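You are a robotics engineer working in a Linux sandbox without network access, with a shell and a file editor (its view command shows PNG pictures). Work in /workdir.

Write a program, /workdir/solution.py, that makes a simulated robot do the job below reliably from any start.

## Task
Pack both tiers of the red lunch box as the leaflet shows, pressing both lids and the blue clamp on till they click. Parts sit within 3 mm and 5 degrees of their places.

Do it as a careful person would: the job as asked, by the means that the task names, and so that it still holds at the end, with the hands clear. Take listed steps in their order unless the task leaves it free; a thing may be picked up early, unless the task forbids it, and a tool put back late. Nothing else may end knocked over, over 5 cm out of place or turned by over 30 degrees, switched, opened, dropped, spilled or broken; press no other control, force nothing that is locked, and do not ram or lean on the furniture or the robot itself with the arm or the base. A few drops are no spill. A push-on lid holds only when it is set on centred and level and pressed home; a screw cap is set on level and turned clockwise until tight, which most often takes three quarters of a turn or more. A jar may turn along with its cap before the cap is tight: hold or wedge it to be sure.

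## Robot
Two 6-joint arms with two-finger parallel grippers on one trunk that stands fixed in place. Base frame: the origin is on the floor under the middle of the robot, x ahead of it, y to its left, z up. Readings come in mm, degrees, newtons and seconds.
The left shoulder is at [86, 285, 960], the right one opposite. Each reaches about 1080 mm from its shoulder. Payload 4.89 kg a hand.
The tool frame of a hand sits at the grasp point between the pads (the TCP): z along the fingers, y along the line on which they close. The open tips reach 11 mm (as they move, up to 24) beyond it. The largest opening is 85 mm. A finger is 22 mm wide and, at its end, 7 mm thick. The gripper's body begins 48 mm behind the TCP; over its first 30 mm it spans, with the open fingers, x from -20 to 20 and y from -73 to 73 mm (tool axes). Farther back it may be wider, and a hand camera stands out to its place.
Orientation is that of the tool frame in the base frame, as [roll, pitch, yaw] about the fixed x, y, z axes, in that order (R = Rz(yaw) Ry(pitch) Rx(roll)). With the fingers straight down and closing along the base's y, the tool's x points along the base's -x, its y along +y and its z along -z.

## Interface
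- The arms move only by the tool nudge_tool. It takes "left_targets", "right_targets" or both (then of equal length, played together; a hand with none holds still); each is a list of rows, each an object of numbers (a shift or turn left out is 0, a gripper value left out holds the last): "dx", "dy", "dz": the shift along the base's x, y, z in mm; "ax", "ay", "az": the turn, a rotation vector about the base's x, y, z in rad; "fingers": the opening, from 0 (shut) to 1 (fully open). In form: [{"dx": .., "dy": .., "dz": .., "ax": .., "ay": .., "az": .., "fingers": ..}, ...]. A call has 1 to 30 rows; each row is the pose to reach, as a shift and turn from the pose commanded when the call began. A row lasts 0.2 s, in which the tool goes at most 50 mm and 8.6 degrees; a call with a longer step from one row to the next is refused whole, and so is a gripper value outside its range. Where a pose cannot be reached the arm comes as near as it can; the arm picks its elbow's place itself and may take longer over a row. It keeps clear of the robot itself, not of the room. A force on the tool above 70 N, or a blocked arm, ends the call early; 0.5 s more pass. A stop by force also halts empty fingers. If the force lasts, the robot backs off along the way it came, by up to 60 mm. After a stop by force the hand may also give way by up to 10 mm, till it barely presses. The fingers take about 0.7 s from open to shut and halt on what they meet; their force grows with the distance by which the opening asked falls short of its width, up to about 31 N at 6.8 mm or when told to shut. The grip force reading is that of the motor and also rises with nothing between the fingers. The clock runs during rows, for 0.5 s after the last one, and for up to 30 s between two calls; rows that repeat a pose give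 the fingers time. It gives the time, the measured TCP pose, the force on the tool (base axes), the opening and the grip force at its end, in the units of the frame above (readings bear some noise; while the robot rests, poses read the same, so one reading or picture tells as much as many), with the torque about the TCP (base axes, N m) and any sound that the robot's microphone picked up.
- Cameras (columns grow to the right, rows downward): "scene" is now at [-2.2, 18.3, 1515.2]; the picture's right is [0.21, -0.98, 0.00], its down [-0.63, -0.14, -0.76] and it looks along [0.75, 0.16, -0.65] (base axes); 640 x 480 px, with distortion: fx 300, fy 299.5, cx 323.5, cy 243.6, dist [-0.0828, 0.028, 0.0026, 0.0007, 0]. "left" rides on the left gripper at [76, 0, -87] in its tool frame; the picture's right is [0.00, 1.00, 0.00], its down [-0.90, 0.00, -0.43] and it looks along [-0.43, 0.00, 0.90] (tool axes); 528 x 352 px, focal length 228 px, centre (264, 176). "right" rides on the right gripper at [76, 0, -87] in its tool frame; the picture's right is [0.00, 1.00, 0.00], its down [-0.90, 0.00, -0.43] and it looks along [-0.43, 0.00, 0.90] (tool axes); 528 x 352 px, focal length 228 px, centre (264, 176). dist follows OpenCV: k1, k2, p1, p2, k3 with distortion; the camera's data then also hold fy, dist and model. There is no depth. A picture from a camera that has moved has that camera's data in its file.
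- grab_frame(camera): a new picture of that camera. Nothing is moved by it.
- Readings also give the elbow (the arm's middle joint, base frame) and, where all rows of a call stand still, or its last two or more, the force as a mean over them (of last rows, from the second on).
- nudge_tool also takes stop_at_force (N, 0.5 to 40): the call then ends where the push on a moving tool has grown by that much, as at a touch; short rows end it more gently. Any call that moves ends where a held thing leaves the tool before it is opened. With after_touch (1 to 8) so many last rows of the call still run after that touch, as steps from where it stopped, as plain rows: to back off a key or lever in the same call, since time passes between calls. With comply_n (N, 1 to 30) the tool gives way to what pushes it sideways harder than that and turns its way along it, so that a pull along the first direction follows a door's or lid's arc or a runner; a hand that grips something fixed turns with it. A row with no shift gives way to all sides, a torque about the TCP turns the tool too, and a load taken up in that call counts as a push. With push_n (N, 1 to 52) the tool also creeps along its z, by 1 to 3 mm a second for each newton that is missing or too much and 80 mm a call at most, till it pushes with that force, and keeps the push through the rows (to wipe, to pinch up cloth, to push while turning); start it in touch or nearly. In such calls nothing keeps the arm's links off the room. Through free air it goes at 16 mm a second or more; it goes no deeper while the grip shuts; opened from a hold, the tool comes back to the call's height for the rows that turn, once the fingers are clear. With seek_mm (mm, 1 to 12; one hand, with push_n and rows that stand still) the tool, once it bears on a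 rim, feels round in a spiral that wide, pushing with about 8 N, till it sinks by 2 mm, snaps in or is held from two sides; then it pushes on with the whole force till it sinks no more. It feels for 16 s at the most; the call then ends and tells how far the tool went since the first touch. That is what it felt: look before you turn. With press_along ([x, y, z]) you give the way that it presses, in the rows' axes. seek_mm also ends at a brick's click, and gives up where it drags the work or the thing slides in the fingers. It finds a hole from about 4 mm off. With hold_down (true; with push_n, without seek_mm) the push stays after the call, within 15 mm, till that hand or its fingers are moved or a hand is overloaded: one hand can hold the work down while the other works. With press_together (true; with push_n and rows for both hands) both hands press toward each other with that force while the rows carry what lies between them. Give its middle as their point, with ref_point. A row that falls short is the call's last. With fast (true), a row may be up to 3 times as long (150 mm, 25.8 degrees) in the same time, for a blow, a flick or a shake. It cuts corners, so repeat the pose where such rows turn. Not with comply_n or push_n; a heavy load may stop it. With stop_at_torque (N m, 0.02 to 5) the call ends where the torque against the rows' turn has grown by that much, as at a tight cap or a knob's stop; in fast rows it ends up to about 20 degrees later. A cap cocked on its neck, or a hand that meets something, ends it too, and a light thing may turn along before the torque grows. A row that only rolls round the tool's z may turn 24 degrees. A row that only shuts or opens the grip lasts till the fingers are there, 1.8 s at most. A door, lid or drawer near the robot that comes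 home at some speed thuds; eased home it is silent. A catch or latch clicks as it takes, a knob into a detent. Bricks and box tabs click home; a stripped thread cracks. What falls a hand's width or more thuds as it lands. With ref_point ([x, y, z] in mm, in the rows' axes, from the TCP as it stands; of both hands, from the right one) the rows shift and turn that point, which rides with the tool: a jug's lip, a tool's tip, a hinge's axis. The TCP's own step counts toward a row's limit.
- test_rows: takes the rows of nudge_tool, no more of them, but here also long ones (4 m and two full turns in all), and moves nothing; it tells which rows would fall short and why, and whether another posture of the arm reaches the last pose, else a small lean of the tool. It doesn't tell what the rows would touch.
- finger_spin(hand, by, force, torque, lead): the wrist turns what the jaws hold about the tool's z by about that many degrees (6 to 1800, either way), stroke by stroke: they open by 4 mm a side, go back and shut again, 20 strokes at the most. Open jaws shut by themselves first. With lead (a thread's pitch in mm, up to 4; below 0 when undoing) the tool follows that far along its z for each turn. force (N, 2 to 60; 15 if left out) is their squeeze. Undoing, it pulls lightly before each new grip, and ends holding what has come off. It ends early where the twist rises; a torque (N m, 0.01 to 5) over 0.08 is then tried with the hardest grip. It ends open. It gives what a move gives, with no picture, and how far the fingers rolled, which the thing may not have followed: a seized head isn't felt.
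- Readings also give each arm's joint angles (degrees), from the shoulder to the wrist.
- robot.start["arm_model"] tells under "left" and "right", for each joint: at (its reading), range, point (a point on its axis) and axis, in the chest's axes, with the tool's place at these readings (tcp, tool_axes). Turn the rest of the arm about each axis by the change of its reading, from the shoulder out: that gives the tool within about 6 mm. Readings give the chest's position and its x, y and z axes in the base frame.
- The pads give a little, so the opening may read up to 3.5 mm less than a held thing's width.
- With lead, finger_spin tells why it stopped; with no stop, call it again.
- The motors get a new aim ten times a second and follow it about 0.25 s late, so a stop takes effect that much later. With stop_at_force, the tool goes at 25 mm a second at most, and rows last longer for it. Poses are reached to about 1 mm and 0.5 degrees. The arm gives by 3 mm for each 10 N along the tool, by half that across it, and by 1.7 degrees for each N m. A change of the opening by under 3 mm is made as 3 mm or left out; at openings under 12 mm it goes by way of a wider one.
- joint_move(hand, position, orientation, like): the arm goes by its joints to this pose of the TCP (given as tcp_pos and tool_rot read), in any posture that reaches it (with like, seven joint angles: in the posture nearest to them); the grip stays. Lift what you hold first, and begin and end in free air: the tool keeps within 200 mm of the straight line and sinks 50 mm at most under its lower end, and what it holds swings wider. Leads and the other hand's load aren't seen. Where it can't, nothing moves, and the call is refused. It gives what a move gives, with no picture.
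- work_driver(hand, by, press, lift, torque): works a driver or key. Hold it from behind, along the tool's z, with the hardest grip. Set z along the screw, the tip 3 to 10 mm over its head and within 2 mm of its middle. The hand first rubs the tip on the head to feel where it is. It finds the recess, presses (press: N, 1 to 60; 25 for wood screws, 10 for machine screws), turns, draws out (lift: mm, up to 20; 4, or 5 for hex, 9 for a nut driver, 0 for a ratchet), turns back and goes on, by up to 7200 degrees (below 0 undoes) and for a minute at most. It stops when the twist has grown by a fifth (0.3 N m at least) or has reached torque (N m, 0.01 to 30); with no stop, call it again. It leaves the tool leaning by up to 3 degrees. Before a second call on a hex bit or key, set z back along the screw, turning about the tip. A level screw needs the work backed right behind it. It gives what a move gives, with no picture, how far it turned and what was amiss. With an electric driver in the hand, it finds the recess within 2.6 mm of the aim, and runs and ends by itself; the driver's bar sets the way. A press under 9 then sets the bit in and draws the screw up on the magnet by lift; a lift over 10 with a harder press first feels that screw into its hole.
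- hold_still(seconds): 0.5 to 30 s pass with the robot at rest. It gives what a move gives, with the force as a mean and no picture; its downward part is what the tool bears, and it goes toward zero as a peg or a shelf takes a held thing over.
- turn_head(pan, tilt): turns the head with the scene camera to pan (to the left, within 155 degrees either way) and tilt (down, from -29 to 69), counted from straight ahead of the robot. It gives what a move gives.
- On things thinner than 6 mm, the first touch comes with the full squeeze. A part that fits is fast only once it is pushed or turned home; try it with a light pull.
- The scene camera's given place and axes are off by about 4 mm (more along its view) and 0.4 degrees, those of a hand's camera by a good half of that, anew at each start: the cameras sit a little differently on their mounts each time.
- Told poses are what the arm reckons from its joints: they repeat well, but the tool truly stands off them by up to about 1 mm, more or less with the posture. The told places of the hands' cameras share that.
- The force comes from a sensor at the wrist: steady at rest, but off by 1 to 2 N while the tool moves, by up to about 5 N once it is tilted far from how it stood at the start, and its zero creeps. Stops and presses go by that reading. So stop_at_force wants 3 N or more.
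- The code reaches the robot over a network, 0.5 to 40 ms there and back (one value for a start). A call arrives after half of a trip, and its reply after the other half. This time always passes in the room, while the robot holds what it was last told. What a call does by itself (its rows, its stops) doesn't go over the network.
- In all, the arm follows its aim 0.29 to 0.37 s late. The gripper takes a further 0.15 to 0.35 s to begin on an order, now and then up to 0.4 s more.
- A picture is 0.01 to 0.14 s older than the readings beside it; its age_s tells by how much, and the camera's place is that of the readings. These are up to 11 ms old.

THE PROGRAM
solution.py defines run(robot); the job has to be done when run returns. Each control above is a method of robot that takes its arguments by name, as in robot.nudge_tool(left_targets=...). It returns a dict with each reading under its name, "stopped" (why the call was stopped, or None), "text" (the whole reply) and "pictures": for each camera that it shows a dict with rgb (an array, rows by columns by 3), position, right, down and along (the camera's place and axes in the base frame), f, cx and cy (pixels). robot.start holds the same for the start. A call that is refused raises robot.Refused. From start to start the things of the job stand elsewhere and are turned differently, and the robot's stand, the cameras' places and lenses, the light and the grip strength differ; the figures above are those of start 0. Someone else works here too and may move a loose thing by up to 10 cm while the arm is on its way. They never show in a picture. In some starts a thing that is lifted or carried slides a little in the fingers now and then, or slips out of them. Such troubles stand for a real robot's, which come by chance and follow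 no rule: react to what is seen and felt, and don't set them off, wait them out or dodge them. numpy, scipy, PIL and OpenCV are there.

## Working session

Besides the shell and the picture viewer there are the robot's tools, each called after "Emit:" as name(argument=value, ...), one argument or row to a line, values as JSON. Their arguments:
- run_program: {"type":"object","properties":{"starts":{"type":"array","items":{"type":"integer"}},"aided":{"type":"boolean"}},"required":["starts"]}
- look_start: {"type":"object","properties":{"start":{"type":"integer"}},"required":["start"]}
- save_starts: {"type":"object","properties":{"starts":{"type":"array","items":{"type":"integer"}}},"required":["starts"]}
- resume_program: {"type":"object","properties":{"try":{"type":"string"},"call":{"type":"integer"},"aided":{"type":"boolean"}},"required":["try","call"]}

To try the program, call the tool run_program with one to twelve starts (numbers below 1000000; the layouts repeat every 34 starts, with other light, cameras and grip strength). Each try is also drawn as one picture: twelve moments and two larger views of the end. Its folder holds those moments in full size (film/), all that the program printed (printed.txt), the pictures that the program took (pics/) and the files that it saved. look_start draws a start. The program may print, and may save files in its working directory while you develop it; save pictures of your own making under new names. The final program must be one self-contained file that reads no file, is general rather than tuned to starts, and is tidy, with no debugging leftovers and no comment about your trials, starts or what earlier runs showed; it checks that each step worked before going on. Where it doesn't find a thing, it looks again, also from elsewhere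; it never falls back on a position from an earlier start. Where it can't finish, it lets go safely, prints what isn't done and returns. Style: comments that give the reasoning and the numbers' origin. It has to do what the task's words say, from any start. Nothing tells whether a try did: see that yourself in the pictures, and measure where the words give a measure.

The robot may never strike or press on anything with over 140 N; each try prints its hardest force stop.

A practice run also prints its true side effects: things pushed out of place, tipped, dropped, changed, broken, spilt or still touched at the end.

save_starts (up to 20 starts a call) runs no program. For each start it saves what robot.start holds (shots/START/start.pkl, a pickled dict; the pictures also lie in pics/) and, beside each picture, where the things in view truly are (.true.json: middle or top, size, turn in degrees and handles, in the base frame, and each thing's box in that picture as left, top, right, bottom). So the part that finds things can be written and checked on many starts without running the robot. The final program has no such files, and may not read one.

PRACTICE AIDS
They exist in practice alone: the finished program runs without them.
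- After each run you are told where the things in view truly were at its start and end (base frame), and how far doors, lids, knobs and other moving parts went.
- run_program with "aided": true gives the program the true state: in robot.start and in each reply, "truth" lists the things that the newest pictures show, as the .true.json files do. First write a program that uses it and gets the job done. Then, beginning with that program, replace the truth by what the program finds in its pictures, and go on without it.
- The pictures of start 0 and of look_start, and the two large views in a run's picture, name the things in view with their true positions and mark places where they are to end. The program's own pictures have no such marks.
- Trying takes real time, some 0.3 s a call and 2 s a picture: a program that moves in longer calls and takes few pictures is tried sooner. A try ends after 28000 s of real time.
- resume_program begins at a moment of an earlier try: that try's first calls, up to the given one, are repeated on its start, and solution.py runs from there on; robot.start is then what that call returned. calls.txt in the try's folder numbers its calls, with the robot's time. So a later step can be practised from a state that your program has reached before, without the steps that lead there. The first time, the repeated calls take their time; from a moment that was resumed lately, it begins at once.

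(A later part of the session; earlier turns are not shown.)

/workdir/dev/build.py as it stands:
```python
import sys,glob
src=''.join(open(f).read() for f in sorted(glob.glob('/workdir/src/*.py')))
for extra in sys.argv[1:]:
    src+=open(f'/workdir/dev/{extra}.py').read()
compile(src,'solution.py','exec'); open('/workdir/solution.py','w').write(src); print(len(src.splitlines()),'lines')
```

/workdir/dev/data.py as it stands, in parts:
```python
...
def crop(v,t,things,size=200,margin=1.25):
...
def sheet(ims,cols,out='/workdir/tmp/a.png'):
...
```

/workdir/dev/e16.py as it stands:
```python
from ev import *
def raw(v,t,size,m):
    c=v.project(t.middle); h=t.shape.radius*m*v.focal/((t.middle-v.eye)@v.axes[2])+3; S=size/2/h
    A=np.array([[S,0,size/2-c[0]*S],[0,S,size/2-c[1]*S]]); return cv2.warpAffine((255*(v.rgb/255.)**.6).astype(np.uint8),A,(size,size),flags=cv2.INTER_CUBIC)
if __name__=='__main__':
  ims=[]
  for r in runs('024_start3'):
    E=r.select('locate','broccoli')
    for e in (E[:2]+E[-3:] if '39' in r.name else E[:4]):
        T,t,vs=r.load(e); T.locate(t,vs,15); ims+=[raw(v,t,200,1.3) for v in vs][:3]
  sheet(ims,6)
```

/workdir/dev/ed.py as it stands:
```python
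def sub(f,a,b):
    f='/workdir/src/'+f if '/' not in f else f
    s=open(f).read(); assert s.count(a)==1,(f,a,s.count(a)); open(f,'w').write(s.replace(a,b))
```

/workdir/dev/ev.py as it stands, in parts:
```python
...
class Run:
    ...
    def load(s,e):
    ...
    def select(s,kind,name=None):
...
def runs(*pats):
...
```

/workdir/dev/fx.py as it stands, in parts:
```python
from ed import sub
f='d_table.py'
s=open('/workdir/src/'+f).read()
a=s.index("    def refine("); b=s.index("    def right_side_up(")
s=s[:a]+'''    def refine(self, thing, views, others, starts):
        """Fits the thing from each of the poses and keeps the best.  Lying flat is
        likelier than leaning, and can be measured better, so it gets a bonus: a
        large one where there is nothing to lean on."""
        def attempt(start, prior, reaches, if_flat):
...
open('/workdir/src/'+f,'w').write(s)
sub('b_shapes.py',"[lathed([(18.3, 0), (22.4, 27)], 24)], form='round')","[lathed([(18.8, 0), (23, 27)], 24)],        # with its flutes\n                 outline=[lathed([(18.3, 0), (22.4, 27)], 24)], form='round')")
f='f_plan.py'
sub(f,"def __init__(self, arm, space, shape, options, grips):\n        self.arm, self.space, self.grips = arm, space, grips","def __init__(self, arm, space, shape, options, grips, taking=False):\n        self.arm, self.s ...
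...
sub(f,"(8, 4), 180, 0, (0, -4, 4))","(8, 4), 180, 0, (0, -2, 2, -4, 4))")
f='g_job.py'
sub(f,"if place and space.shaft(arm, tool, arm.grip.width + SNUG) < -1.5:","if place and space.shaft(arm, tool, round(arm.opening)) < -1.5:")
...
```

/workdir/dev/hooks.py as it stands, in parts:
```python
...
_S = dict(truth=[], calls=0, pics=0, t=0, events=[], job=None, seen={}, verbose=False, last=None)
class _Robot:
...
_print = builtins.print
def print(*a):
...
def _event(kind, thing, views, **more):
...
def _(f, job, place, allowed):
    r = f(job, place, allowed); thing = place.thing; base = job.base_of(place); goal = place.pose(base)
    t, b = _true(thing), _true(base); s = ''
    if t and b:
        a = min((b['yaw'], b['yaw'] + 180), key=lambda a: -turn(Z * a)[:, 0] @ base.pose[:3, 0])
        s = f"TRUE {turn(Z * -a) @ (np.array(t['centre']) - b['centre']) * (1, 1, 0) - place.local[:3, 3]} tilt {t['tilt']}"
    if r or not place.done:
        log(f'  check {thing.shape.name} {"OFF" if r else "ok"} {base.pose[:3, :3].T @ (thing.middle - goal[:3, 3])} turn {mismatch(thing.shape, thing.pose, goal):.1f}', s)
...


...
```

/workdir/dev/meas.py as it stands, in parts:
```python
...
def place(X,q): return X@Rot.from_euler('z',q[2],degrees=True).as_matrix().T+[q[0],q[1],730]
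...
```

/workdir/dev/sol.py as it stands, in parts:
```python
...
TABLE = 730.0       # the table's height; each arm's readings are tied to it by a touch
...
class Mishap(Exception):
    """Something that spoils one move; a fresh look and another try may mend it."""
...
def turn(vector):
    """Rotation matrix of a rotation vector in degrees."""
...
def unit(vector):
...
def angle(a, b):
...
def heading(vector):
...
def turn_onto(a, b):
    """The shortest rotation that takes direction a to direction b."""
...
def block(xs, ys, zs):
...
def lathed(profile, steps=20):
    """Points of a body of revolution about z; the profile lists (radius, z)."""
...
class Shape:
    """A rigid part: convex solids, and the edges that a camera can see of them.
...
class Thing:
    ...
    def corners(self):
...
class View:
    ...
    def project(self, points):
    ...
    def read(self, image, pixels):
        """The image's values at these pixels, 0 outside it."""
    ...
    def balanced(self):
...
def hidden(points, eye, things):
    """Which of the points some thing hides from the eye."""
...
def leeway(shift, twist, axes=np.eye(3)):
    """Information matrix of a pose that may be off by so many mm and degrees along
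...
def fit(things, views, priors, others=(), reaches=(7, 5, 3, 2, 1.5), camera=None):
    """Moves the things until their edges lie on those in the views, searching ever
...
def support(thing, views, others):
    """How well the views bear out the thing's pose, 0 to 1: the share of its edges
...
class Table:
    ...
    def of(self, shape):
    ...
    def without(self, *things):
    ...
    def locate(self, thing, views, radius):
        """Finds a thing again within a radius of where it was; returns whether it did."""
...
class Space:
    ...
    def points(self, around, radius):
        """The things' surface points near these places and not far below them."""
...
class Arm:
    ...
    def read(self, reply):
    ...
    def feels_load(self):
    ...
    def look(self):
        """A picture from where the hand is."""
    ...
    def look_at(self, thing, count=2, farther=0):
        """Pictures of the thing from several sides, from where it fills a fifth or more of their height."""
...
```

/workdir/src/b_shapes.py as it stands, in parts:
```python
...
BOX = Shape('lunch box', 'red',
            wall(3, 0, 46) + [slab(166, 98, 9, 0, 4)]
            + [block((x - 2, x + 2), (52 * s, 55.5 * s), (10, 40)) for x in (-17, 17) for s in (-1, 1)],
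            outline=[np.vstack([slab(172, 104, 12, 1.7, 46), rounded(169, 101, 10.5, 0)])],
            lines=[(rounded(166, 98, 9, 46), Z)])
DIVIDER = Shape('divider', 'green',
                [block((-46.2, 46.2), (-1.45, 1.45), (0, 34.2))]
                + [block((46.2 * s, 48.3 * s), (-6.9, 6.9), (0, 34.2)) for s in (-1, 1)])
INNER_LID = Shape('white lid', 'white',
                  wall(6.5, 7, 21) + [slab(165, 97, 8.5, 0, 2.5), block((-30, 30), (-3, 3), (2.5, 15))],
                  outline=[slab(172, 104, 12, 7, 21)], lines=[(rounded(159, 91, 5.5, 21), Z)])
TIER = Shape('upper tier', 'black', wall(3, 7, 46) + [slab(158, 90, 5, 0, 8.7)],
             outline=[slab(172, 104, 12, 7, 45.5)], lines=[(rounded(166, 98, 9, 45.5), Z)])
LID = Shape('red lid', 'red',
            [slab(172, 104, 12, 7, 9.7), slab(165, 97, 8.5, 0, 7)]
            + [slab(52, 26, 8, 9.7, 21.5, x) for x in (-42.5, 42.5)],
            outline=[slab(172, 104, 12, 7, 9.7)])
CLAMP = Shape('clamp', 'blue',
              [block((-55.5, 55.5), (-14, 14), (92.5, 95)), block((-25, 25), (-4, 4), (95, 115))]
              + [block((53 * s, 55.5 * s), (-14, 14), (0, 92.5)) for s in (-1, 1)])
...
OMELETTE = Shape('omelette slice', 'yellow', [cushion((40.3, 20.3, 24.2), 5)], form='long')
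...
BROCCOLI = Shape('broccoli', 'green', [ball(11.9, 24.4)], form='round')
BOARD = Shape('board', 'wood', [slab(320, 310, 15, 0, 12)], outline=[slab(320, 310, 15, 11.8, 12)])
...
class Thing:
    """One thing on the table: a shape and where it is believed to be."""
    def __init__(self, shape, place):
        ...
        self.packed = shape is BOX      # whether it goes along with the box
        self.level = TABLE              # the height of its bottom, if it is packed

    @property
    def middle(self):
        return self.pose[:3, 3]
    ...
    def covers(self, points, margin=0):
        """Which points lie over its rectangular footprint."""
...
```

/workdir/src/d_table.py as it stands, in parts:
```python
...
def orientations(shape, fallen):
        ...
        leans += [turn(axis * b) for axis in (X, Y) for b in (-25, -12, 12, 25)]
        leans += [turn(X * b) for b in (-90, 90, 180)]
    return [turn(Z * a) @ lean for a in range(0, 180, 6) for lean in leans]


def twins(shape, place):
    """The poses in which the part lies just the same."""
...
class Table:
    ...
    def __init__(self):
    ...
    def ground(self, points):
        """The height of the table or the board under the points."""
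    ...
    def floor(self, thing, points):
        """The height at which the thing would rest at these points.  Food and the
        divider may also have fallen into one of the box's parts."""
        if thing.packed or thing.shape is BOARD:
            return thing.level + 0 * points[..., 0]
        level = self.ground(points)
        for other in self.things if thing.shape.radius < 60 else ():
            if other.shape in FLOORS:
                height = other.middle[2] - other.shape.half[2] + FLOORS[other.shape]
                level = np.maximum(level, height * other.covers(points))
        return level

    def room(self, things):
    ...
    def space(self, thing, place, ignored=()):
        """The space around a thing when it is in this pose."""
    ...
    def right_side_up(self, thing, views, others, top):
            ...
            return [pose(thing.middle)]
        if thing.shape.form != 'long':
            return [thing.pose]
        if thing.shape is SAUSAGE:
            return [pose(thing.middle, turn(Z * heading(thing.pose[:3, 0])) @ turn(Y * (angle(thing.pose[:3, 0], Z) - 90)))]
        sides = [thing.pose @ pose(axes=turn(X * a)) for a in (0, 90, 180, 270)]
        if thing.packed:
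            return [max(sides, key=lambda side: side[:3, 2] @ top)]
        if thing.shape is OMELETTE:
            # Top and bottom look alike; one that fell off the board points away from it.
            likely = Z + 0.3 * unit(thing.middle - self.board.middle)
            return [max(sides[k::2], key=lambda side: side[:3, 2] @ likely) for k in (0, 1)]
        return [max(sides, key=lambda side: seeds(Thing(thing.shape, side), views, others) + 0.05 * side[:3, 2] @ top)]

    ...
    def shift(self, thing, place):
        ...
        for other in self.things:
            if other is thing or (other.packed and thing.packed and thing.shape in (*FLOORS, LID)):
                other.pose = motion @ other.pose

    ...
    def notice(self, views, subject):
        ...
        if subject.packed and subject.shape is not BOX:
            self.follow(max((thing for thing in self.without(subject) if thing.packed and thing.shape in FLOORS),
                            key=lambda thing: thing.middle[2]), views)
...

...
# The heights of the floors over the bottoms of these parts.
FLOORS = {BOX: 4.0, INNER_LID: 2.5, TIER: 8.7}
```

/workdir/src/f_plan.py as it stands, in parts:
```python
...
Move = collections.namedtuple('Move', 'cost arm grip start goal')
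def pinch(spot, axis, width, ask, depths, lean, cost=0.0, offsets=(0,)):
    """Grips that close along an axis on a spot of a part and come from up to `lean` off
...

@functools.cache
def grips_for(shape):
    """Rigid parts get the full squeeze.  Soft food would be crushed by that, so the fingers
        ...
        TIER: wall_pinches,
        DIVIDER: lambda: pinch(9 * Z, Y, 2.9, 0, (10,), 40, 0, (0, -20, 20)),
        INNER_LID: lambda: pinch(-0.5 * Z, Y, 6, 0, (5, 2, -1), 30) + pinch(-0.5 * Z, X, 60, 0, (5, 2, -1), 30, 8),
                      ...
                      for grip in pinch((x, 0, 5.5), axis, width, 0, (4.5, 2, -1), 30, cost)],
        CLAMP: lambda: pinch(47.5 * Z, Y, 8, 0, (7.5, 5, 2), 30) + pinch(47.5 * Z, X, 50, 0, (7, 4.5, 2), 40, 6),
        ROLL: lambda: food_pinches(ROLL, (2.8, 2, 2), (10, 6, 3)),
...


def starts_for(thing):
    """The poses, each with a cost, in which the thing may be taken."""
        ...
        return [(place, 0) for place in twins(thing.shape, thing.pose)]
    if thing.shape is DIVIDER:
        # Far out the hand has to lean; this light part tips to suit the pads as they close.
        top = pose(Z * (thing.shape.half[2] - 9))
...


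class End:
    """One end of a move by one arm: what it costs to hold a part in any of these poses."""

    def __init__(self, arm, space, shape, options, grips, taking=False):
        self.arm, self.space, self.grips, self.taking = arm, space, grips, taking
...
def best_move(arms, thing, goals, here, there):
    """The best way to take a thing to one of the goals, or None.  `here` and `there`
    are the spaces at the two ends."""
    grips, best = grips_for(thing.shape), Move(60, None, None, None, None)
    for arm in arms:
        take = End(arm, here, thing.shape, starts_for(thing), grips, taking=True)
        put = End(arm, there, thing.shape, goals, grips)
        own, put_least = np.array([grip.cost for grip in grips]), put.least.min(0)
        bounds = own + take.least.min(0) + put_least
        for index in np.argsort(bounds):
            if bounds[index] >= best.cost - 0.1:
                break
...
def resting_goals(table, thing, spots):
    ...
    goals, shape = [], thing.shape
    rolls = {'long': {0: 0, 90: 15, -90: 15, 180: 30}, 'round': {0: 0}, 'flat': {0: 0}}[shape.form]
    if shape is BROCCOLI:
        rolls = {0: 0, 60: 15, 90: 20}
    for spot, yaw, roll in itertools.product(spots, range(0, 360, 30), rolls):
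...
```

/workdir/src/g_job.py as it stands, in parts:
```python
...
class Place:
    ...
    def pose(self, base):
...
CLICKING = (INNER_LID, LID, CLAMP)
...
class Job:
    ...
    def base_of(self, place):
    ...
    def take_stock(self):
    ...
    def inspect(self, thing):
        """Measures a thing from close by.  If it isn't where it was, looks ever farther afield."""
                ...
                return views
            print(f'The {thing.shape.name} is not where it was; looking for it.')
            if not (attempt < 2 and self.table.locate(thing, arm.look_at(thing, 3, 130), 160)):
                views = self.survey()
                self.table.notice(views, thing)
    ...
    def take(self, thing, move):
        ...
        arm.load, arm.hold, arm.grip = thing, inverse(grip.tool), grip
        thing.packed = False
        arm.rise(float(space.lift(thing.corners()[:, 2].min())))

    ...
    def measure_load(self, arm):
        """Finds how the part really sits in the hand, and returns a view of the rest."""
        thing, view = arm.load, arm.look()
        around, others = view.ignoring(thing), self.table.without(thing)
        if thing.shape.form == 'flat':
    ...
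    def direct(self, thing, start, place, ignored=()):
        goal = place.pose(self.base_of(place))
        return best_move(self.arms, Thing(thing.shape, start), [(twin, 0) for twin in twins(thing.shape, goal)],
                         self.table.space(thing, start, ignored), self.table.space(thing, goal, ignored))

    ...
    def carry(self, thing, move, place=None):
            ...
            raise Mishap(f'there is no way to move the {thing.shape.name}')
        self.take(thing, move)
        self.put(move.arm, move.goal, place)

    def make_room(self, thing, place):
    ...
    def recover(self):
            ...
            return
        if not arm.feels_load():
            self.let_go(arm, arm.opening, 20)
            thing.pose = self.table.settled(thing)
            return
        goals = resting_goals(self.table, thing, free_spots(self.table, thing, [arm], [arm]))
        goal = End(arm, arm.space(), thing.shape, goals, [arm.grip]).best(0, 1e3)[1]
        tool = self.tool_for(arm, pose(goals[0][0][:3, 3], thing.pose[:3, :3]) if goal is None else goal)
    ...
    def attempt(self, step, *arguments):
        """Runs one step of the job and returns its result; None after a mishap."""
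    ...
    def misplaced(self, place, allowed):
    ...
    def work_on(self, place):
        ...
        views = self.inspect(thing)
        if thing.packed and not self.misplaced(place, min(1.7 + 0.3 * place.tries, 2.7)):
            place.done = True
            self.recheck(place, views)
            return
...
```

```bash
cd /workdir/dev; cat > /tmp/p1.py <<'E'
from ed import sub
# --- Thing: origin, mishaps
sub('b_shapes.py',"""        self.level = TABLE              # the height of its bottom, if it is packed
""","""        self.level = TABLE              # the height of its bottom, if it is packed
        self.origin = None              # where it was last picked up
        self.mishaps = 0                # how often moving it went wrong
""")
# --- floors
sub('d_table.py',"""        \"\"\"The height at which the thing would rest at these points.  Food and the
        divider may also have fallen into one of the box's parts.\"\"\"
        if thing.packed or thing.shape is BOARD:
            return thing.level + 0 * points[..., 0]
        level = self.ground(points)
        for other in self.things if thing.shape.radius < 60 else ():
            if other.shape in FLOORS:
                height = other.middle[2] - other.shape.half[2] + FLOORS[other.shape]
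                level = np.maximum(level, height * other.covers(points))
        return level
""","""        \"\"\"The height at which the thing would rest at these points.  A small one may
        have fallen into any of the box's parts, a big one onto the box.\"\"\"
        if thing.packed or thing.shape is BOARD:
            return thing.level + 0 * points[..., 0]
        level, small = self.ground(points), thing.shape.radius < 60
        for other in self.things:
            if other.shape in FLOORS and (small or other.packed):
                height = FLOORS[other.shape] - other.shape.half[2] if small else other.shape.half[2]
                level = np.maximum(level, (other.middle[2] + height) * other.covers(points))
        return level
""")
sub('d_table.py',"FLOORS = {BOX: 4.0, INNER_LID: 2.5, TIER: 8.7}","FLOORS = {BOX: 4.0, INNER_LID: 2.5, TIER: 8.7, LID: 9.7}")
sub('d_table.py',"thing.shape in (*FLOORS, LID))","thing.shape in FLOORS)")
sub('d_table.py',"leans += [turn(X * b) for b in (-90, 90, 180)]","leans += [turn(axis * b) for axis in (X, Y) for b in (-90, 90)] + [turn(X * 180)]")
sub('d_table.py',"""        if thing.shape.form != 'long':
            return [thing.pose]
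""","""        if thing.shape.form != 'long' and thing.shape is not DIVIDER:
            return [thing.pose]
""")
sub('d_table.py',"""        if thing.shape is OMELETTE:
            # Top and bottom look alike; one that fell off the board points away from it.
            likely = Z + 0.3 * unit(thing.middle - self.board.middle)
            return [max(sides[k::2], key=lambda side: side[:3, 2] @ likely) for k in (0, 1)]
""","""        if thing.shape in (OMELETTE, DIVIDER):
            # Top and bottom look alike; one that tumbled points away from where it came from.
            likely = top + Z + 0.3 * unit(thing.middle - (self.board.middle if thing.origin is None else thing.origin))
            return [max(sides[k::2], key=lambda side: side[:3, 2] @ likely) for k in range(1 + (thing.shape is OMELETTE))]
""")
sub('d_table.py',"""        if thing.packed:
            return [max(sides, key""","""        if thing.packed and thing.shape is not DIVIDER:
            return [max(sides, key""")
# --- grips
sub('f_plan.py',"""@functools.cache
def grips_for""","""def divider_pinches():
    \"\"\"Lying flat, it offers only the 5 mm by which its flanges stand up from the plate.
    The corners of the pads can take one of them.\"\"\"
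    return pinch(9 * Z, Y, 2.9, 0, (10,), 40, 0, (0, -20, 20)) + [
        grip for spot in block((-47.25, 47.25), (-3.5, 3.5), [0]) for grip in pinch(spot, X, 2.1, 0, (0,), 90, 12, (-11, 11))]


@functools.cache
def grips_for""")
sub('f_plan.py',"DIVIDER: lambda: pinch(9 * Z, Y, 2.9, 0, (10,), 40, 0, (0, -20, 20)),","DIVIDER: divider_pinches,")
sub('f_plan.py',"CLAMP: lambda: pinch(47.5 * Z, Y, 8, 0, (7.5, 5, 2), 30) + pinch(47.5 * Z, X, 50, 0, (7, 4.5, 2), 40, 6),",
 "CLAMP: lambda: (pinch(47.5 * Z, Y, 8, 0, (7.5, 5, 2), 60)\n                        + pinch(47.5 * Z, X, 50, 0, (7, 4.5, 2), 90, 6, (0, -3, 3))),")
sub('f_plan.py',"    if thing.shape is DIVIDER:\n        # Far out","    if thing.shape is DIVIDER and thing.tilt < 5:\n        # Far out")
sub('f_plan.py',"""    rolls = {'long': {0: 0, 90: 15, -90: 15, 180: 30}, 'round': {0: 0}, 'flat': {0: 0}}[shape.form]
    if shape is BROCCOLI:
""","""    rolls = {0: 0}
    if shape.form == 'long' or (shape in (DIVIDER, CLAMP) and thing.tilt > 45):
        rolls = {0: 0, 90: 15, -90: 15, 180: 30}
    elif shape is BROCCOLI:
""")
sub('f_plan.py',"""    grips, best = grips_for(thing.shape), Move(60, None, None, None, None)
    for arm in arms:
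        take = End(arm, here, thing.shape, starts_for(thing), grips, taking=True)
        put = End(arm, there, thing.shape, goals, grips)
        own, put_least = np.array([grip.cost for grip in grips]), put.least.min(0)
""","""    grips, best = grips_for(thing.shape), Move(60, None, None, None, None)
    # After mishaps the costs are shuffled a little, so as not to try the same thing for ever.
    shuffle = functools.partial(np.random.default_rng(thing.mishaps).uniform, 0, 2 * max(thing.mishaps - 1, 0))
    for arm in arms:
        take = End(arm, here, thing.shape, [(place, cost + shuffle()) for place, cost in starts_for(thing)], grips, True)
        put = End(arm, there, thing.shape, [(place, cost + shuffle()) for place, cost in goals], grips, False)
        own, put_least = np.array([grip.cost + shuffle() for grip in grips]), put.least.min(0)
""")
sub('f_plan.py',"def __init__(self, arm, space, shape, options, grips, taking=False):","def __init__(self, arm, space, shape, options, grips, taking):")
sub('g_job.py',"End(arm, arm.space(), thing.shape, goals, [arm.grip])","End(arm, arm.space(), thing.shape, goals, [arm.grip], False)")
sub('g_job.py',"""        goal = place.pose(self.base_of(place))
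        return best_move(self.arms, Thing(thing.shape, start), [(twin, 0) for twin in twins(thing.shape, goal)],
""","""        goal, there = place.pose(self.base_of(place)), copy.copy(thing)
        there.pose = start
        return best_move(self.arms, there, [(twin, 0) for twin in twins(thing.shape, goal)],
""")
sub('g_job.py',"        thing.packed = False\n        arm.rise","        thing.packed, thing.origin = False, thing.middle\n        arm.rise")
sub('g_job.py',"""        self.take(thing, move)
        self.put(move.arm, move.goal, place)
""","""        thing.mishaps += 1      # unless all goes well
        self.take(thing, move)
        self.put(move.arm, move.goal, place)
        thing.mishaps -= 1
""")
sub('g_job.py',"""        thing, view = arm.load, arm.look()
        around""","""        if not arm.feels_load():
            raise Mishap(f'the {arm.load.shape.name} has slipped out of the hand')
        thing, view = arm.load, arm.look()
        around""")
sub('g_job.py',"""            print(f'The {thing.shape.name} is not where it was; looking for it.')
""","""            print(f'The {thing.shape.name} is not where it was; looking for it.')
            thing.packed &= thing.shape in FLOORS
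""")
E
python /tmp/p1.py && python build.py hooks; cat t11.py | head -60; cat all.sh
```

```text
# offline planner test
from t7 import *
np.set_printoptions(suppress=True,linewidth=200)
t0=time.time()
for sh,_ in STOCK: print(sh.name,len(grips_for(sh)),end='; ')
print(time.time()-t0)
for s in map(int,sys.argv[1:]):
    cams,vs,T,W=load(s); r,arms=fake(s,W); J=Job(r); J.table=W; J.arms=arms; W.face_box(vs)
    print('START',s,W.of(BOX)[0].middle.round(),round(heading(W.of(BOX)[0].pose[:3,0])))
    box=W.of(BOX)[0]; t0=time.time(); g,iw=nearer_box(W,arms,J.places)
    if not np.allclose(g,box.pose):
        print(' box ->',g[:3,3].round(),round(heading(g[:3,0])),[t.shape.name for t in iw],round(time.time()-t0,1))
        for t in iw:
            m=J.aside(t,arms,[Thing(BOX,g)]); print('   ',m and (m.cost,m.goal[:3,3])); t.pose=m.goal
        m=best_move(arms,box,[(g,0)],W.space(box,box.pose),W.space(box,g)); print('   ',m and (m.cost,m.arm.side)); box.pose=g
    for p in J.places:
        th=p.thing=J.choose(p); line=f'  {p.shape.name:14s} {th.middle.round()} t{th.tilt:.0f}:'
        for k in range(4):
            t0=time.time(); m,tg=J.plan(th,p)
            if not m: line+=' NONE'; break
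            a,b=m.start@m.grip.tool,m.goal@m.grip.tool; h,t=W.space(th,th.pose),W.space(th,m.goal)
            line+=f' | {m.arm.side[0]} {"PLACE" if tg else m.goal[:2,3].round()} c{m.cost:.1f} g{m.grip.cost:.1f} w{m.grip.width:.0f} lean {angle(a[:3,2],-Z):.0f}>{angle(b[:3,2],-Z):.0f} gap {h.shaft(m.arm,a,m.grip.width+3):.1f}>{t.shaft(m.arm,b,m.grip.width+3):.1f} o+{h.widest(m.arm,a,m.grip.width)-m.grip.width:.0f}>{t.widest(m.arm,b,m.grip.width)-m.grip.width:.0f} {time.time()-t0:.1f}s'
            th.pose=m.goal
            if tg: break
        th.pose=p.pose(J.base_of(p)); th.packed=True
        if not m or k or m.cost>9: print(line)
export OMP_NUM_THREADS=1 OPENBLAS_NUM_THREADS=1
python -c "import data"
python $1 34 35 36 37 38 39 > ../tmp/o1.txt 2>&1 & sleep 1; python $1 40 41 42 43 44 45 > ../tmp/o2.txt 2>&1; wait; cat ../tmp/o1.txt ../tmp/o2.txtTraceback (most recent call last):
  File "/tmp/p1.py", line 1, in <module>
    from ed import sub
ModuleNotFoundError: No module named 'ed'
```

```bash
cd /workdir/dev; cat >> /tmp/p1.py <<'E'
sub('g_job.py',"""        if thing.packed and not self.misplaced(place, min(1.7 + 0.3 * place.tries, 2.7)):
            place.done = True
""","""        if thing.shape not in CLICKING and not self.misplaced(place, min(1.7 + 0.3 * place.tries, 2.7)):
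            place.done, thing.packed, thing.level = True, True, place.level
""")
E
PYTHONPATH=. python /tmp/p1.py && python - <<'E'
import sys; sys.path.insert(0,'/workdir/dev')
from ed import sub
sub('/workdir/dev/hooks.py',"    if r or not place.done:","    if thing.packed and (r or not place.done):")
E
python build.py hooks; cat > exp9.py <<'E'


def run(robot):
    job = Job(_Robot(robot)); job.take_stock()
    for b in job.table.of(BROCCOLI):
        try:
            job.inspect(b)
            arm = job.active
            views = arm.look_at(b, 6)
            _event('locate', b, views, radius=0)
            _print('broccoli', b.middle, b.score)
        except (Mishap, Trouble) as e:
            _print(e)
    for arm in (job.active, *job.arms):
        job.attempt(arm.park)
    pickle.dump(dict(events=_S['events'], inside=job.table.inside, edge=job.table.edge,
                     cameras={a.side: a.camera.__dict__ for a in job.arms}), open('events.pkl', 'wb'))
E
python build.py hooks exp9
```

```text
2294 lines
2311 lines
```

Emit:
run_program(
  starts=[35,38,42,45],
  aided=true,
)

```text
start 35: the program ran to its end; ended at 209 s after 99 calls; force stops 0; side effects: none; picture: runs/025_start35/film.png
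truly, at the start (base frame, mm): lunch box middle [776.0, 144.0, 753.0], turned -94.0 degrees; box divider middle [657.0, 274.0, 747.0], turned 19.0 degrees; side dish tier middle [801.0, 335.0, 753.0], turned -4.0 degrees; rice roll middle [653.0, 72.0, 745.0], turned -70.0 degrees; rice roll middle [843.0, -230.0, 757.0], turned -137.0 degrees; rice roll middle [680.0, -23.0, 757.0], turned -58.0 degrees; sesame toast finger middle [640.0, -354.0, 740.0], turned 114.0 degrees; sesame toast finger middle [719.0, -363.0, 740.0], turned -26.0 degrees; salad cup middle [719.0, -150.0, 755.0], turned -2.0 degrees; stew cup middle [812.0, 2.0, 755.0], turned -17.0 degrees; omelette slice middle [689.0, -238.0, 754.0], turned -42.0 degrees; omelette slice middle [968.0, 200.0, 742.0], turned 3.0 degrees; small sausage middle [919.0, 108.0, 739.0], turned 143.0 degrees; small sausage middle [831.0, -348.0, 739.0], turned 135.0 degrees; cherry tomato middle [868.0, 42.0, 741.0], turned 83.0 degrees; cherry tomato middle [680.0, -354.0, 741.0], turned 180.0 degrees
truly, at the end (base frame, mm): lunch box middle [776.0, 144.0, 753.0], turned -94.0 degrees; box divider middle [657.0, 274.0, 747.0], turned 19.0 degrees; side dish tier middle [801.0, 335.0, 753.0], turned -4.0 degrees; rice roll middle [653.0, 72.0, 745.0], turned -70.0 degrees; rice roll middle [843.0, -230.0, 757.0], turned -137.0 degrees; rice roll middle [680.0, -23.0, 757.0], turned -58.0 degrees; sesame toast finger middle [640.0, -354.0, 740.0], turned 114.0 degrees; sesame toast finger middle [719.0, -363.0, 740.0], turned -26.0 degrees; salad cup middle [719.0, -150.0, 755.0], turned -2.0 degrees; stew cup middle [812.0, 2.0, 755.0], turned -17.0 degrees; omelette slice middle [689.0, -238.0, 754.0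], turned -42.0 degrees; omelette slice middle [968.0, 200.0, 742.0], turned 3.0 degrees; small sausage middle [919.0, 108.0, 739.0], turned 143.0 degrees; small sausage middle [831.0, -348.0, 739.0], turned 135.0 degrees; cherry tomato middle [868.0, 42.0, 741.0], turned 83.0 degrees; cherry tomato middle [680.0, -354.0, 741.0], turned 180.0 degrees
broccoli [ 973.1 -304.   742. ] 0.5749897731387164
broccoli [ 586.8 -193.1  742. ] 0.6499491476022008

start 38: the program ran to its end; ended at 209 s after 99 calls; force stops 0; side effects: none; picture: runs/025_start38/film.png
truly, at the start (base frame, mm): lunch box middle [756.0, 77.0, 753.0], turned -90.0 degrees; box divider middle [643.0, 266.0, 747.0], turned -33.0 degrees; side dish tier middle [826.0, 297.0, 753.0], turned 12.0 degrees; rice roll middle [590.0, -34.0, 745.0], turned -1.0 degrees; rice roll middle [600.0, -383.0, 745.0], turned 60.0 degrees; rice roll middle [955.0, -256.0, 752.0], turned -89.0 degrees; sesame toast finger middle [742.0, -367.0, 748.0], turned -16.0 degrees; sesame toast finger middle [614.0, -138.0, 746.0], turned -147.0 degrees; salad cup middle [755.0, -176.0, 755.0], turned 102.0 degrees; stew cup middle [807.0, -365.0, 750.0], turned 174.0 degrees; omelette slice middle [590.0, 38.0, 742.0], turned 68.0 degrees; omelette slice middle [666.0, -268.0, 754.0], turned 21.0 degrees; small sausage middle [779.0, -100.0, 751.0], turned 56.0 degrees; small sausage middle [921.0, 122.0, 739.0], turned 9.0 degrees; cherry tomato middle [867.0, 42.0, 741.0], turned -164.0 degrees; cherry tomato middle [920.0, -324.0, 753.0], turned -128.0 degrees
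truly, at the end (base frame, mm): lunch box middle [687.0, 102.0, 753.0], turned -93.0 degrees; box divider middle [643.0, 266.0, 747.0], turned -33.0 degrees; side dish tier middle [826.0, 297.0, 753.0], turned 12.0 degrees; rice roll middle [590.0, -34.0, 745.0], turned -1.0 degrees; rice roll middle [600.0, -383.0, 745.0], turned 60.0 degrees; rice roll middle [955.0, -256.0, 752.0], turned -89.0 degrees; sesame toast finger middle [742.0, -367.0, 748.0], turned -16.0 degrees; sesame toast finger middle [614.0, -138.0, 746.0], turned -147.0 degrees; salad cup middle [755.0, -176.0, 755.0], turned 102.0 degrees; stew cup middle [807.0, -365.0, 750.0], turned 174.0 degrees; omelette slice middle [590.0, 38.0, 742.0], turned 68.0 degrees; omelette slice middle [666.0, -268.0, 754.0], turned 21.0 degrees; small sausage middle [779.0, -100.0, 751.0], turned 56.0 degrees; small sausage middle [921.0, 122.0, 739.0], turned 9.0 degrees; cherry tomato middle [867.0, 42.0, 741.0], turned -164.0 degrees; cherry tomato middle [920.0, -324.0, 753.0], turned -128.0 degrees
broccoli [842.  -22.5 742. ] 0.6875225477646112
broccoli [ 882. -214.  754.] 0.5809690600280144

start 42: the program ran to its end; ended at 211 s after 99 calls; force stops 0; side effects: none; picture: runs/025_start42/film.png
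truly, at the start (base frame, mm): lunch box middle [776.0, 193.0, 753.0], turned -69.0 degrees; box divider middle [927.0, 283.0, 747.0], turned -83.0 degrees; side dish tier middle [758.0, 436.0, 753.0], turned -5.0 degrees; rice roll middle [767.0, 28.0, 757.0], turned -106.0 degrees; rice roll middle [619.0, 219.0, 745.0], turned -65.0 degrees; rice roll middle [657.0, -96.0, 757.0], turned -19.0 degrees; sesame toast finger middle [673.0, -300.0, 740.0], turned 83.0 degrees; sesame toast finger middle [612.0, -190.0, 741.0], turned -18.0 degrees; salad cup middle [934.0, -120.0, 755.0], turned 114.0 degrees; stew cup middle [636.0, 100.0, 743.0], turned -173.0 degrees; omelette slice middle [806.0, -33.0, 754.0], turned 166.0 degrees; omelette slice middle [632.0, 309.0, 742.0], turned -46.0 degrees; small sausage middle [936.0, -266.0, 746.0], turned -71.0 degrees; small sausage middle [928.0, -18.0, 751.0], turned 116.0 degrees; cherry tomato middle [840.0, 27.0, 753.0], turned 87.0 degrees; cherry tomato middle [770.0, -182.0, 753.0], turned -34.0 degrees
truly, at the end (base frame, mm): lunch box middle [776.0, 193.0, 753.0], turned -69.0 degrees; box divider middle [927.0, 283.0, 747.0], turned -83.0 degrees; side dish tier middle [758.0, 436.0, 753.0], turned -5.0 degrees; rice roll middle [767.0, 28.0, 757.0], turned -106.0 degrees; rice roll middle [619.0, 219.0, 745.0], turned -65.0 degrees; rice roll middle [657.0, -96.0, 757.0], turned -19.0 degrees; sesame toast finger middle [673.0, -300.0, 740.0], turned 83.0 degrees; sesame toast finger middle [612.0, -190.0, 741.0], turned -18.0 degrees; salad cup middle [934.0, -120.0, 755.0], turned 114.0 degrees; stew cup middle [636.0, 100.0, 743.0], turned -173.0 degrees; omelette slice middle [806.0, -33.0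, 754.0], turned 166.0 degrees; omelette slice middle [632.0, 309.0, 742.0], turned -46.0 degrees; small sausage middle [936.0, -266.0, 746.0], turned -71.0 degrees; small sausage middle [928.0, -18.0, 751.0], turned 116.0 degrees; cherry tomato middle [840.0, 27.0, 753.0], turned 87.0 degrees; cherry tomato middle [770.0, -182.0, 753.0], turned -34.0 degrees
broccoli [743.3 -80.1 754. ] 0.6520850358101702
broccoli [ 731.9 -290.6  742. ] 0.6311635815000608

start 45: the program ran to its end; ended at 202 s after 95 calls; force stops 0; side effects: none; picture: runs/025_start45/film.png
truly, at the start (base frame, mm): lunch box middle [790.0, 123.0, 753.0], turned 179.0 degrees; box divider middle [636.0, 271.0, 747.0], turned 95.0 degrees; side dish tier middle [804.0, 346.0, 753.0], turned 2.0 degrees; rice roll middle [627.0, -152.0, 757.0], turned -143.0 degrees; rice roll middle [844.0, -174.0, 757.0], turned 147.0 degrees; rice roll middle [620.0, 41.0, 750.0], turned -168.0 degrees; sesame toast finger middle [915.0, -122.0, 752.0], turned -153.0 degrees; sesame toast finger middle [835.0, -345.0, 740.0], turned 41.0 degrees; salad cup middle [925.0, 132.0, 743.0], turned -163.0 degrees; stew cup middle [857.0, -38.0, 755.0], turned 96.0 degrees; omelette slice middle [593.0, 121.0, 742.0], turned 30.0 degrees; omelette slice middle [651.0, -253.0, 754.0], turned 108.0 degrees; small sausage middle [933.0, 30.0, 739.0], turned -98.0 degrees; small sausage middle [604.0, 206.0, 739.0], turned -49.0 degrees; cherry tomato middle [713.0, -328.0, 741.0], turned 146.0 degrees; cherry tomato middle [622.0, -351.0, 741.0], turned 16.0 degrees
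truly, at the end (base frame, mm): lunch box middle [790.0, 123.0, 753.0], turned 179.0 degrees; box divider middle [636.0, 271.0, 747.0], turned 95.0 degrees; side dish tier middle [804.0, 346.0, 753.0], turned 2.0 degrees; rice roll middle [627.0, -152.0, 757.0], turned -143.0 degrees; rice roll middle [844.0, -174.0, 757.0], turned 147.0 degrees; rice roll middle [620.0, 41.0, 750.0], turned -168.0 degrees; sesame toast finger middle [915.0, -122.0, 752.0], turned -153.0 degrees; sesame toast finger middle [835.0, -345.0, 740.0], turned 41.0 degrees; salad cup middle [925.0, 132.0, 743.0], turned -163.0 degrees; stew cup middle [857.0, -38.0, 755.0], turned 96.0 degrees; omelette slice middle [593.0, 121.0, 742.0], turned 30.0 degrees; omelette slice middle [651.0, -253.0, 754.0], turned 108.0 degrees; small sausage middle [933.0, 30.0, 739.0], turned -98.0 degrees; small sausage middle [604.0, 206.0, 739.0], turned -49.0 degrees; cherry tomato middle [713.0, -328.0, 741.0], turned 146.0 degrees; cherry tomato middle [622.0, -351.0, 741.0], turned 16.0 degrees
broccoli [670.1 107.2 742. ] 0.6667022894455396
broccoli [706.4  40.9 742. ] 0.6626642375363191
```

```bash
cd /workdir/dev; cat > e18.py <<'E'
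from e16 import *
ims=[]
for r in runs('025'):
    for e in r.select('locate','broccoli'):
        if e['radius']==0:
            T,t,vs=r.load(e); ims+=[raw(v,t,190,1.35) for v in vs]
            print(r.name,t.middle)
sheet(ims,6)
E
python e18.py
```

```text
025_start35 [ 973.15 -303.98  741.96]
025_start35 [ 586.83 -193.11  741.97]
025_start38 [842.   -22.51 741.96]
025_start38 [ 882.02 -214.01  753.97]
025_start42 [743.3  -80.14 753.97]
025_start42 [ 731.86 -290.62  741.97]
025_start45 [670.1  107.24 741.97]
025_start45 [706.37  40.87 741.96]
```

View /workdir/tmp/a.png

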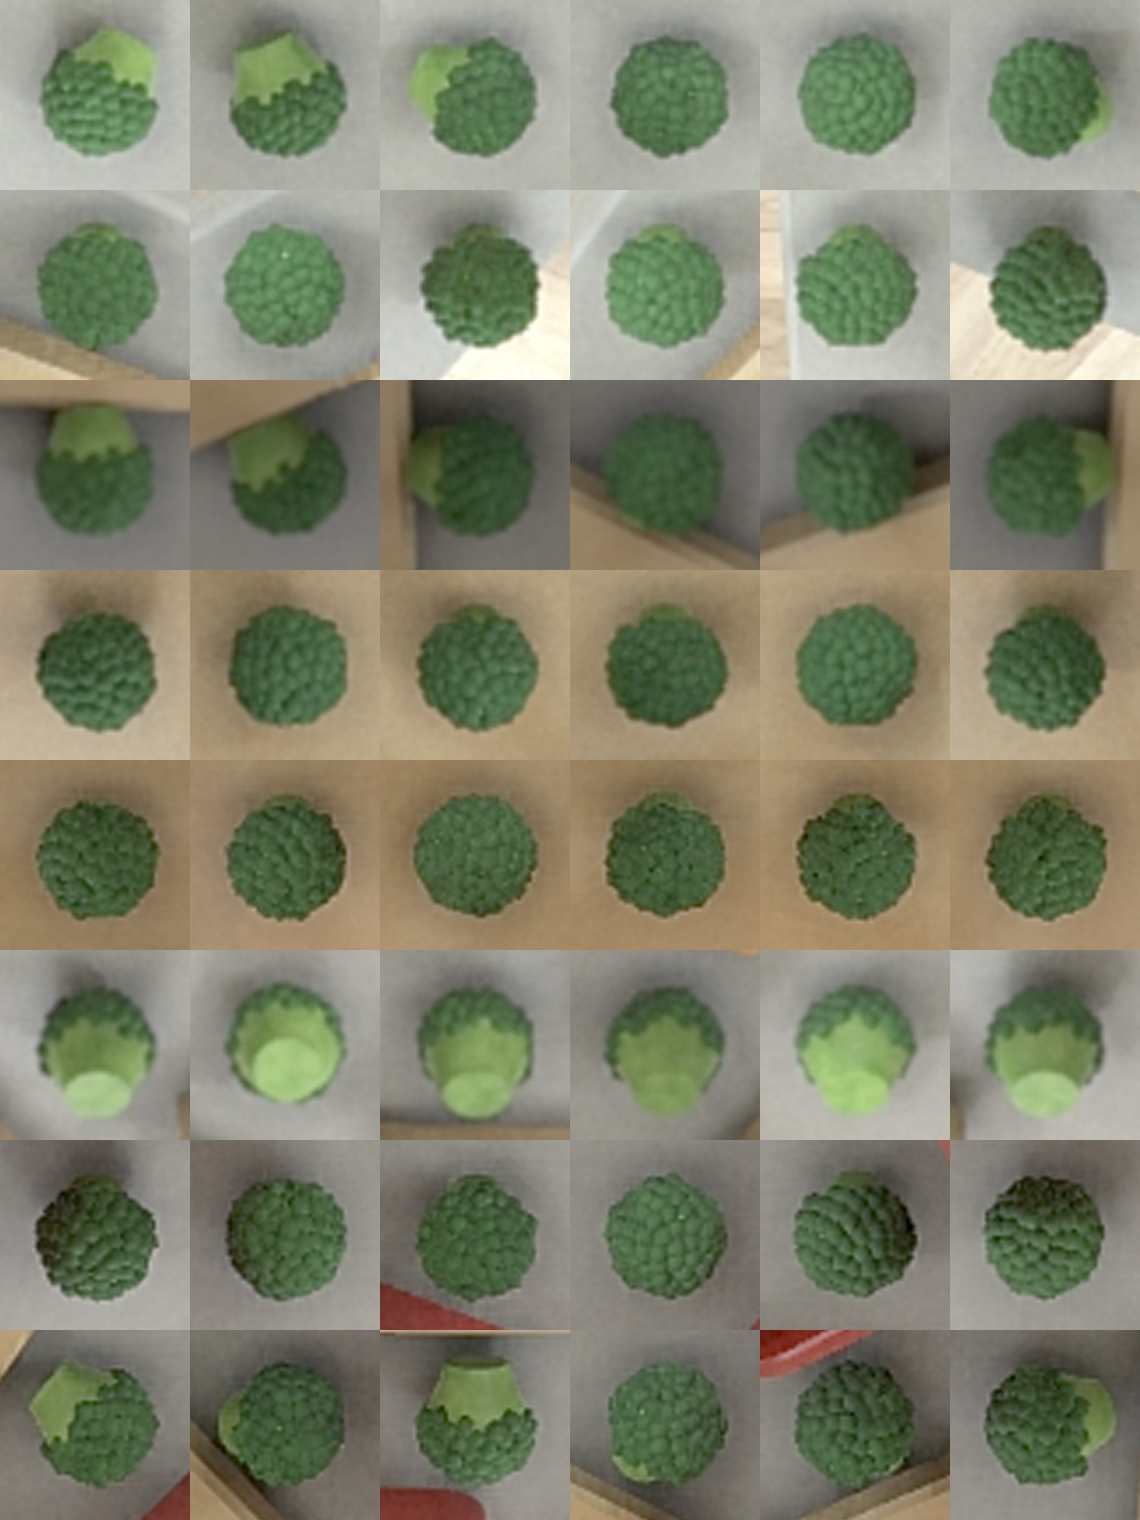

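```bash
cd /workdir/dev; cat > e19.py <<'E'
from e16 import *
k=np.arange(600)+.5; zz=1-k/300; D=np.c_[np.sqrt(1-zz*zz)*np.cos(k*2.39996),np.sqrt(1-zz*zz)*np.sin(k*2.39996),zz]
def hues(t,vs,others):
    out=[]
    for v in vs:
        P=t.middle+10*D; f=D@unit(v.eye-t.middle); px=v.project(P)
        seen=(f>0.3)&(v.read(v.free,px)>0)&~hidden(P,v.eye,others)
        h=cv2.cvtColor(v.read(cv2.GaussianBlur(v.balanced().astype(np.float32),(0,0),1),px)[None],cv2.COLOR_RGB2HSV)[0]
        out.append((h,seen,f))
    return out
if __name__=='__main__':
  for r in runs('025','024_start3','024_start43'):
    for e in [e for e in r.select('locate','broccoli') if e['radius']==0 or '024' in r.name][:6]:
        T,t,vs=r.load(e)
        if e['radius']: T.locate(t,vs,15)
        H=hues(t,vs,T.without(t)); h=np.concatenate([a[s,0] for a,s,f in H])
        print(r.name,t.middle.round(),np.histogram(h,np.arange(70,151,5))[0])
E
python e19.py
```

```text
025_start35 [ 973. -304.  742.] [  0   0   0  37 112  34  37  63 307 589  81   0   0   0   0   0]
025_start35 [ 587. -193.  742.] [  0   0   0   4  27  49  85 148 393 530  26   1   0   0   0   0]
025_start38 [842. -23. 742.] [  0   0  17 153  51  37  75 208 484 240   0   0   0   0   0   0]
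025_start38 [ 882. -214.  754.] [  1   7   8  19  30  47  97 184 478 377   7   0   0   0   0   0]
025_start42 [743. -80. 754.] [  1   4   7  24  42  94 216 447 415   7   0   0   0   0   0   0]
025_start42 [ 732. -291.  742.] [  0   0   0 146 489 233  80 128 132  26  23   0   0   0   0   0]
025_start45 [670. 107. 742.] [ 21  26  30  35  48  60  70 249 356 334  15   0   0   0   0   0]
025_start45 [706.  41. 742.] [  0   0   9  81  85  62 129 216 448 215   9   0   0   0   0   0]
024_start36 [ 680. -201.  754.] [  2   2  10  10  10  32  61 154 332  14   0   0   0   0   0   0]
024_start36 [814. 245. 806.] [  0   0   0   0   0   0   2  47 308 205   3   0   0   0   0   0]
024_start36 [ 811. -229.  754.] [  0   8  10  18  22  34  53 110 221 145   0   0   0   0   0   0]
024_start36 [805. 134. 806.] [  3   3   3   9   8  23  37 134 277  75   1   1   1   0   0   0]
024_start39 [733.  36. 742.] [  0   0   1   6  16  25 126 228 179  50   0   0   0   0   0   0]
024_start39 [804. -40. 754.] [  2   5   4  13  21  54 130 228 176   1   0   0   0   0   0   0]
024_start39 [804. -40. 754.] [  0   4   7  15  24  61 116 236 164   6   0   0   0   0   0   0]
024_start39 [805. -41. 754.] [  1   3   8  12  23  54 109 242 178   2   0   0   0   0   0   0]
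024_start39 [894. 108. 806.] [  0   0   0   0   2  15  32 206 311  49   0   0   0   0   0   0]
024_start39 [ 873. -197.  754.] [  2   2   5  12  24  28  80 145 246  78   2   0   0   0   0   0]
```

```bash
cd /workdir/dev; cat > e20.py <<'E'
from e16 import *
k=np.arange(500)+.5; zz=1-k/250; D=np.c_[np.sqrt(1-zz*zz)*np.cos(k*2.39996),np.sqrt(1-zz*zz)*np.sin(k*2.39996),zz]
def crown(t,vs,others,c0=-0.15,full=False):
    tot=0
    for v in vs:
        P=t.middle+10*D; f=D@unit(v.eye-t.middle); px=v.project(P)
        seen=(f>0.45)&(v.read(v.free,px)>0)&~hidden(P,v.eye,others)
        h=cv2.cvtColor(v.read(v.balanced().astype(np.float32),px)[None],cv2.COLOR_RGB2HSV)[0,:,0]
        tot=tot+np.clip((h-101)/6,-1,1)*seen*f
    merit=np.clip((D@D.T-c0)*5,-1,1)@tot/np.abs(tot).sum()
    return (D[np.argmax(merit)],merit.max(),merit[0])
def model(rb,rc,zc,R,zr,H,e=1.0):
    prof=[(rb,0),(rc,zc)]+[(R*np.cos(a)**e,zr+(H-zr)*np.sin(a)**e) for a in np.radians((0,16,32,48,64,80))]
    return Shape('broccoli','green',[lathed(prof)],form='round')
if __name__=='__main__':
  data=[]
  for r in runs('025','024_start3'):
    for e in [e for e in r.select('locate','broccoli') if e['radius']==0 or '024' in r.name][:6]:
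        T,t,vs=r.load(e)
        if e['radius']: T.locate(t,vs,15)
        o=T.without(t); s=''
        for c0 in (-0.3,-0.15,0):
            a,m,m0=crown(t,vs,o,c0); s+=f' | {angle(a,Z):.0f} {heading(a):.0f} m{m:.2f} up{m0:.2f}'
        print(r.name,t.middle.round(),s)
        if not e['radius']: data.append((T,t,vs,o,crown(t,vs,o)[0]))
  def ev(p,show=False):
    sh=model(*p); sc=[]; ims=[]
    for T,t,vs,o,a in data:
        u=Thing(sh,pose(t.middle,turn_onto(Z,a if angle(a,Z)>25 else Z))); fit([u],vs,[leeway(3,8)],o,(3,2,1.5,1.5)); sc.append(support(u,vs,o))
        if show: print(f'{u.tilt:.0f} {u.middle-t.middle} bottom {u.corners()[:,2].min()-T.ground(u.middle):.1f} s{sc[-1]:.2f} was {support(t,vs,o):.2f}'); ims+=[crop(v,u,[],190) for v in vs]
    if show: sheet(ims[:18]+ims[30:36]+ims[42:],6)
    return np.mean(sc)
  p=np.array([6.7,10.3,10,11.9,13,24.4,1]); best=ev(p); print(best)
  for step in (0.6,0.3):
    for it in range(2):
      for i in range(7):
        for s in (1,-1):
            q=p.copy(); q[i]+=s*step*(0.15 if i==6 else 1); m=ev(q)
            if m>best: best,p=m,q; break
      print(p,best)
  ev(p,True)
E
python e20.py
```

```text
025_start35 [ 973. -304.  742.]  | 60 115 m0.96 up0.76 | 51 119 m0.95 up0.75 | 40 124 m0.94 up0.73
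025_start35 [ 587. -193.  742.]  | 30 149 m0.97 up0.94 | 30 149 m0.95 up0.91 | 26 129 m0.91 up0.85
025_start38 [842. -23. 742.]  | 72 98 m0.94 up0.67 | 58 95 m0.94 up0.66 | 49 99 m0.92 up0.65
025_start38 [ 882. -214.  754.]  | 10 121 m0.98 up0.98 | 10 121 m0.97 up0.97 | 13 174 m0.94 up0.93
025_start42 [743. -80. 754.]  | 44 112 m0.96 up0.92 | 37 104 m0.96 up0.91 | 21 109 m0.95 up0.89
025_start42 [ 732. -291.  742.]  | 174 148 m0.88 up-0.59 | 176 -75 m0.84 up-0.64 | 158 107 m0.75 up-0.74
025_start45 [670. 107. 742.]  | 61 167 m0.92 up0.71 | 56 160 m0.90 up0.70 | 45 164 m0.88 up0.66
025_start45 [706.  41. 742.]  | 58 95 m0.92 up0.70 | 55 107 m0.93 up0.71 | 44 112 m0.93 up0.72
024_start36 [ 680. -201.  754.]  | 12 36 m0.97 up0.96 | 4 69 m0.97 up0.97 | 10 121 m0.95 up0.94
024_start36 [814. 245. 806.]  | 16 -134 m0.99 up0.98 | 16 -134 m0.99 up0.96 | 16 -134 m0.97 up0.91
024_start36 [ 811. -229.  754.]  | 10 121 m0.95 up0.95 | 13 174 m0.95 up0.94 | 13 174 m0.91 up0.88
024_start36 [805. 134. 806.]  | 36 -171 m0.88 up0.87 | 20 -166 m0.88 up0.87 | 13 174 m0.86 up0.85
024_start39 [733.  36. 742.]  | 32 117 m0.96 up0.90 | 26 129 m0.95 up0.90 | 17 141 m0.92 up0.87
024_start39 [804. -40. 754.]  | 45 164 m0.94 up0.89 | 38 157 m0.95 up0.90 | 23 161 m0.95 up0.90
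024_start39 [804. -40. 754.]  | 45 164 m0.91 up0.87 | 30 149 m0.92 up0.89 | 23 161 m0.93 up0.89
024_start39 [805. -41. 754.]  | 37 104 m0.93 up0.91 | 26 129 m0.93 up0.92 | 17 141 m0.94 up0.92
024_start39 [894. 108. 806.]  | 41 177 m0.95 up0.95 | 33 169 m0.95 up0.93 | 23 161 m0.95 up0.88
024_start39 [ 873. -197.  754.]  | 20 -166 m0.96 up0.95 | 13 174 m0.96 up0.93 | 13 174 m0.91 up0.88
0.6776884124861018
[ 6.1 10.9  9.4 11.9 12.4 23.8  1. ] 0.7095908709036425
[ 6.1 10.9  9.4 11.9 11.8 23.8  1. ] 0.7125319250724187
[ 6.1 10.9  9.4 11.9 12.1 24.1  1. ] 0.7130545353891954
[ 6.1 11.2  9.7 11.9 12.1 24.1  1. ] 0.7149529443092448
59 [ 0.22 -0.01 -0.1 ] bottom 0.5 s0.66 was 0.57
27 [ 0.03 -0.28  0.34] bottom -1.1 s0.63 was 0.64
64 [ 0.02 -0.38 -0.12] bottom 0.8 s0.75 was 0.62
2 [-0.3   0.07  0.54] bottom 0.3 s0.77 was 0.62
32 [-0.13 -0.3   0.57] bottom -0.8 s0.69 was 0.68
178 [-0.11  0.04  0.76] bottom 0.7 s0.80 was 0.59
51 [0.35 0.22 0.87] bottom 0.6 s0.67 was 0.67
62 [-0.05 -0.25 -0.22] bottom 0.7 s0.75 was 0.66
```

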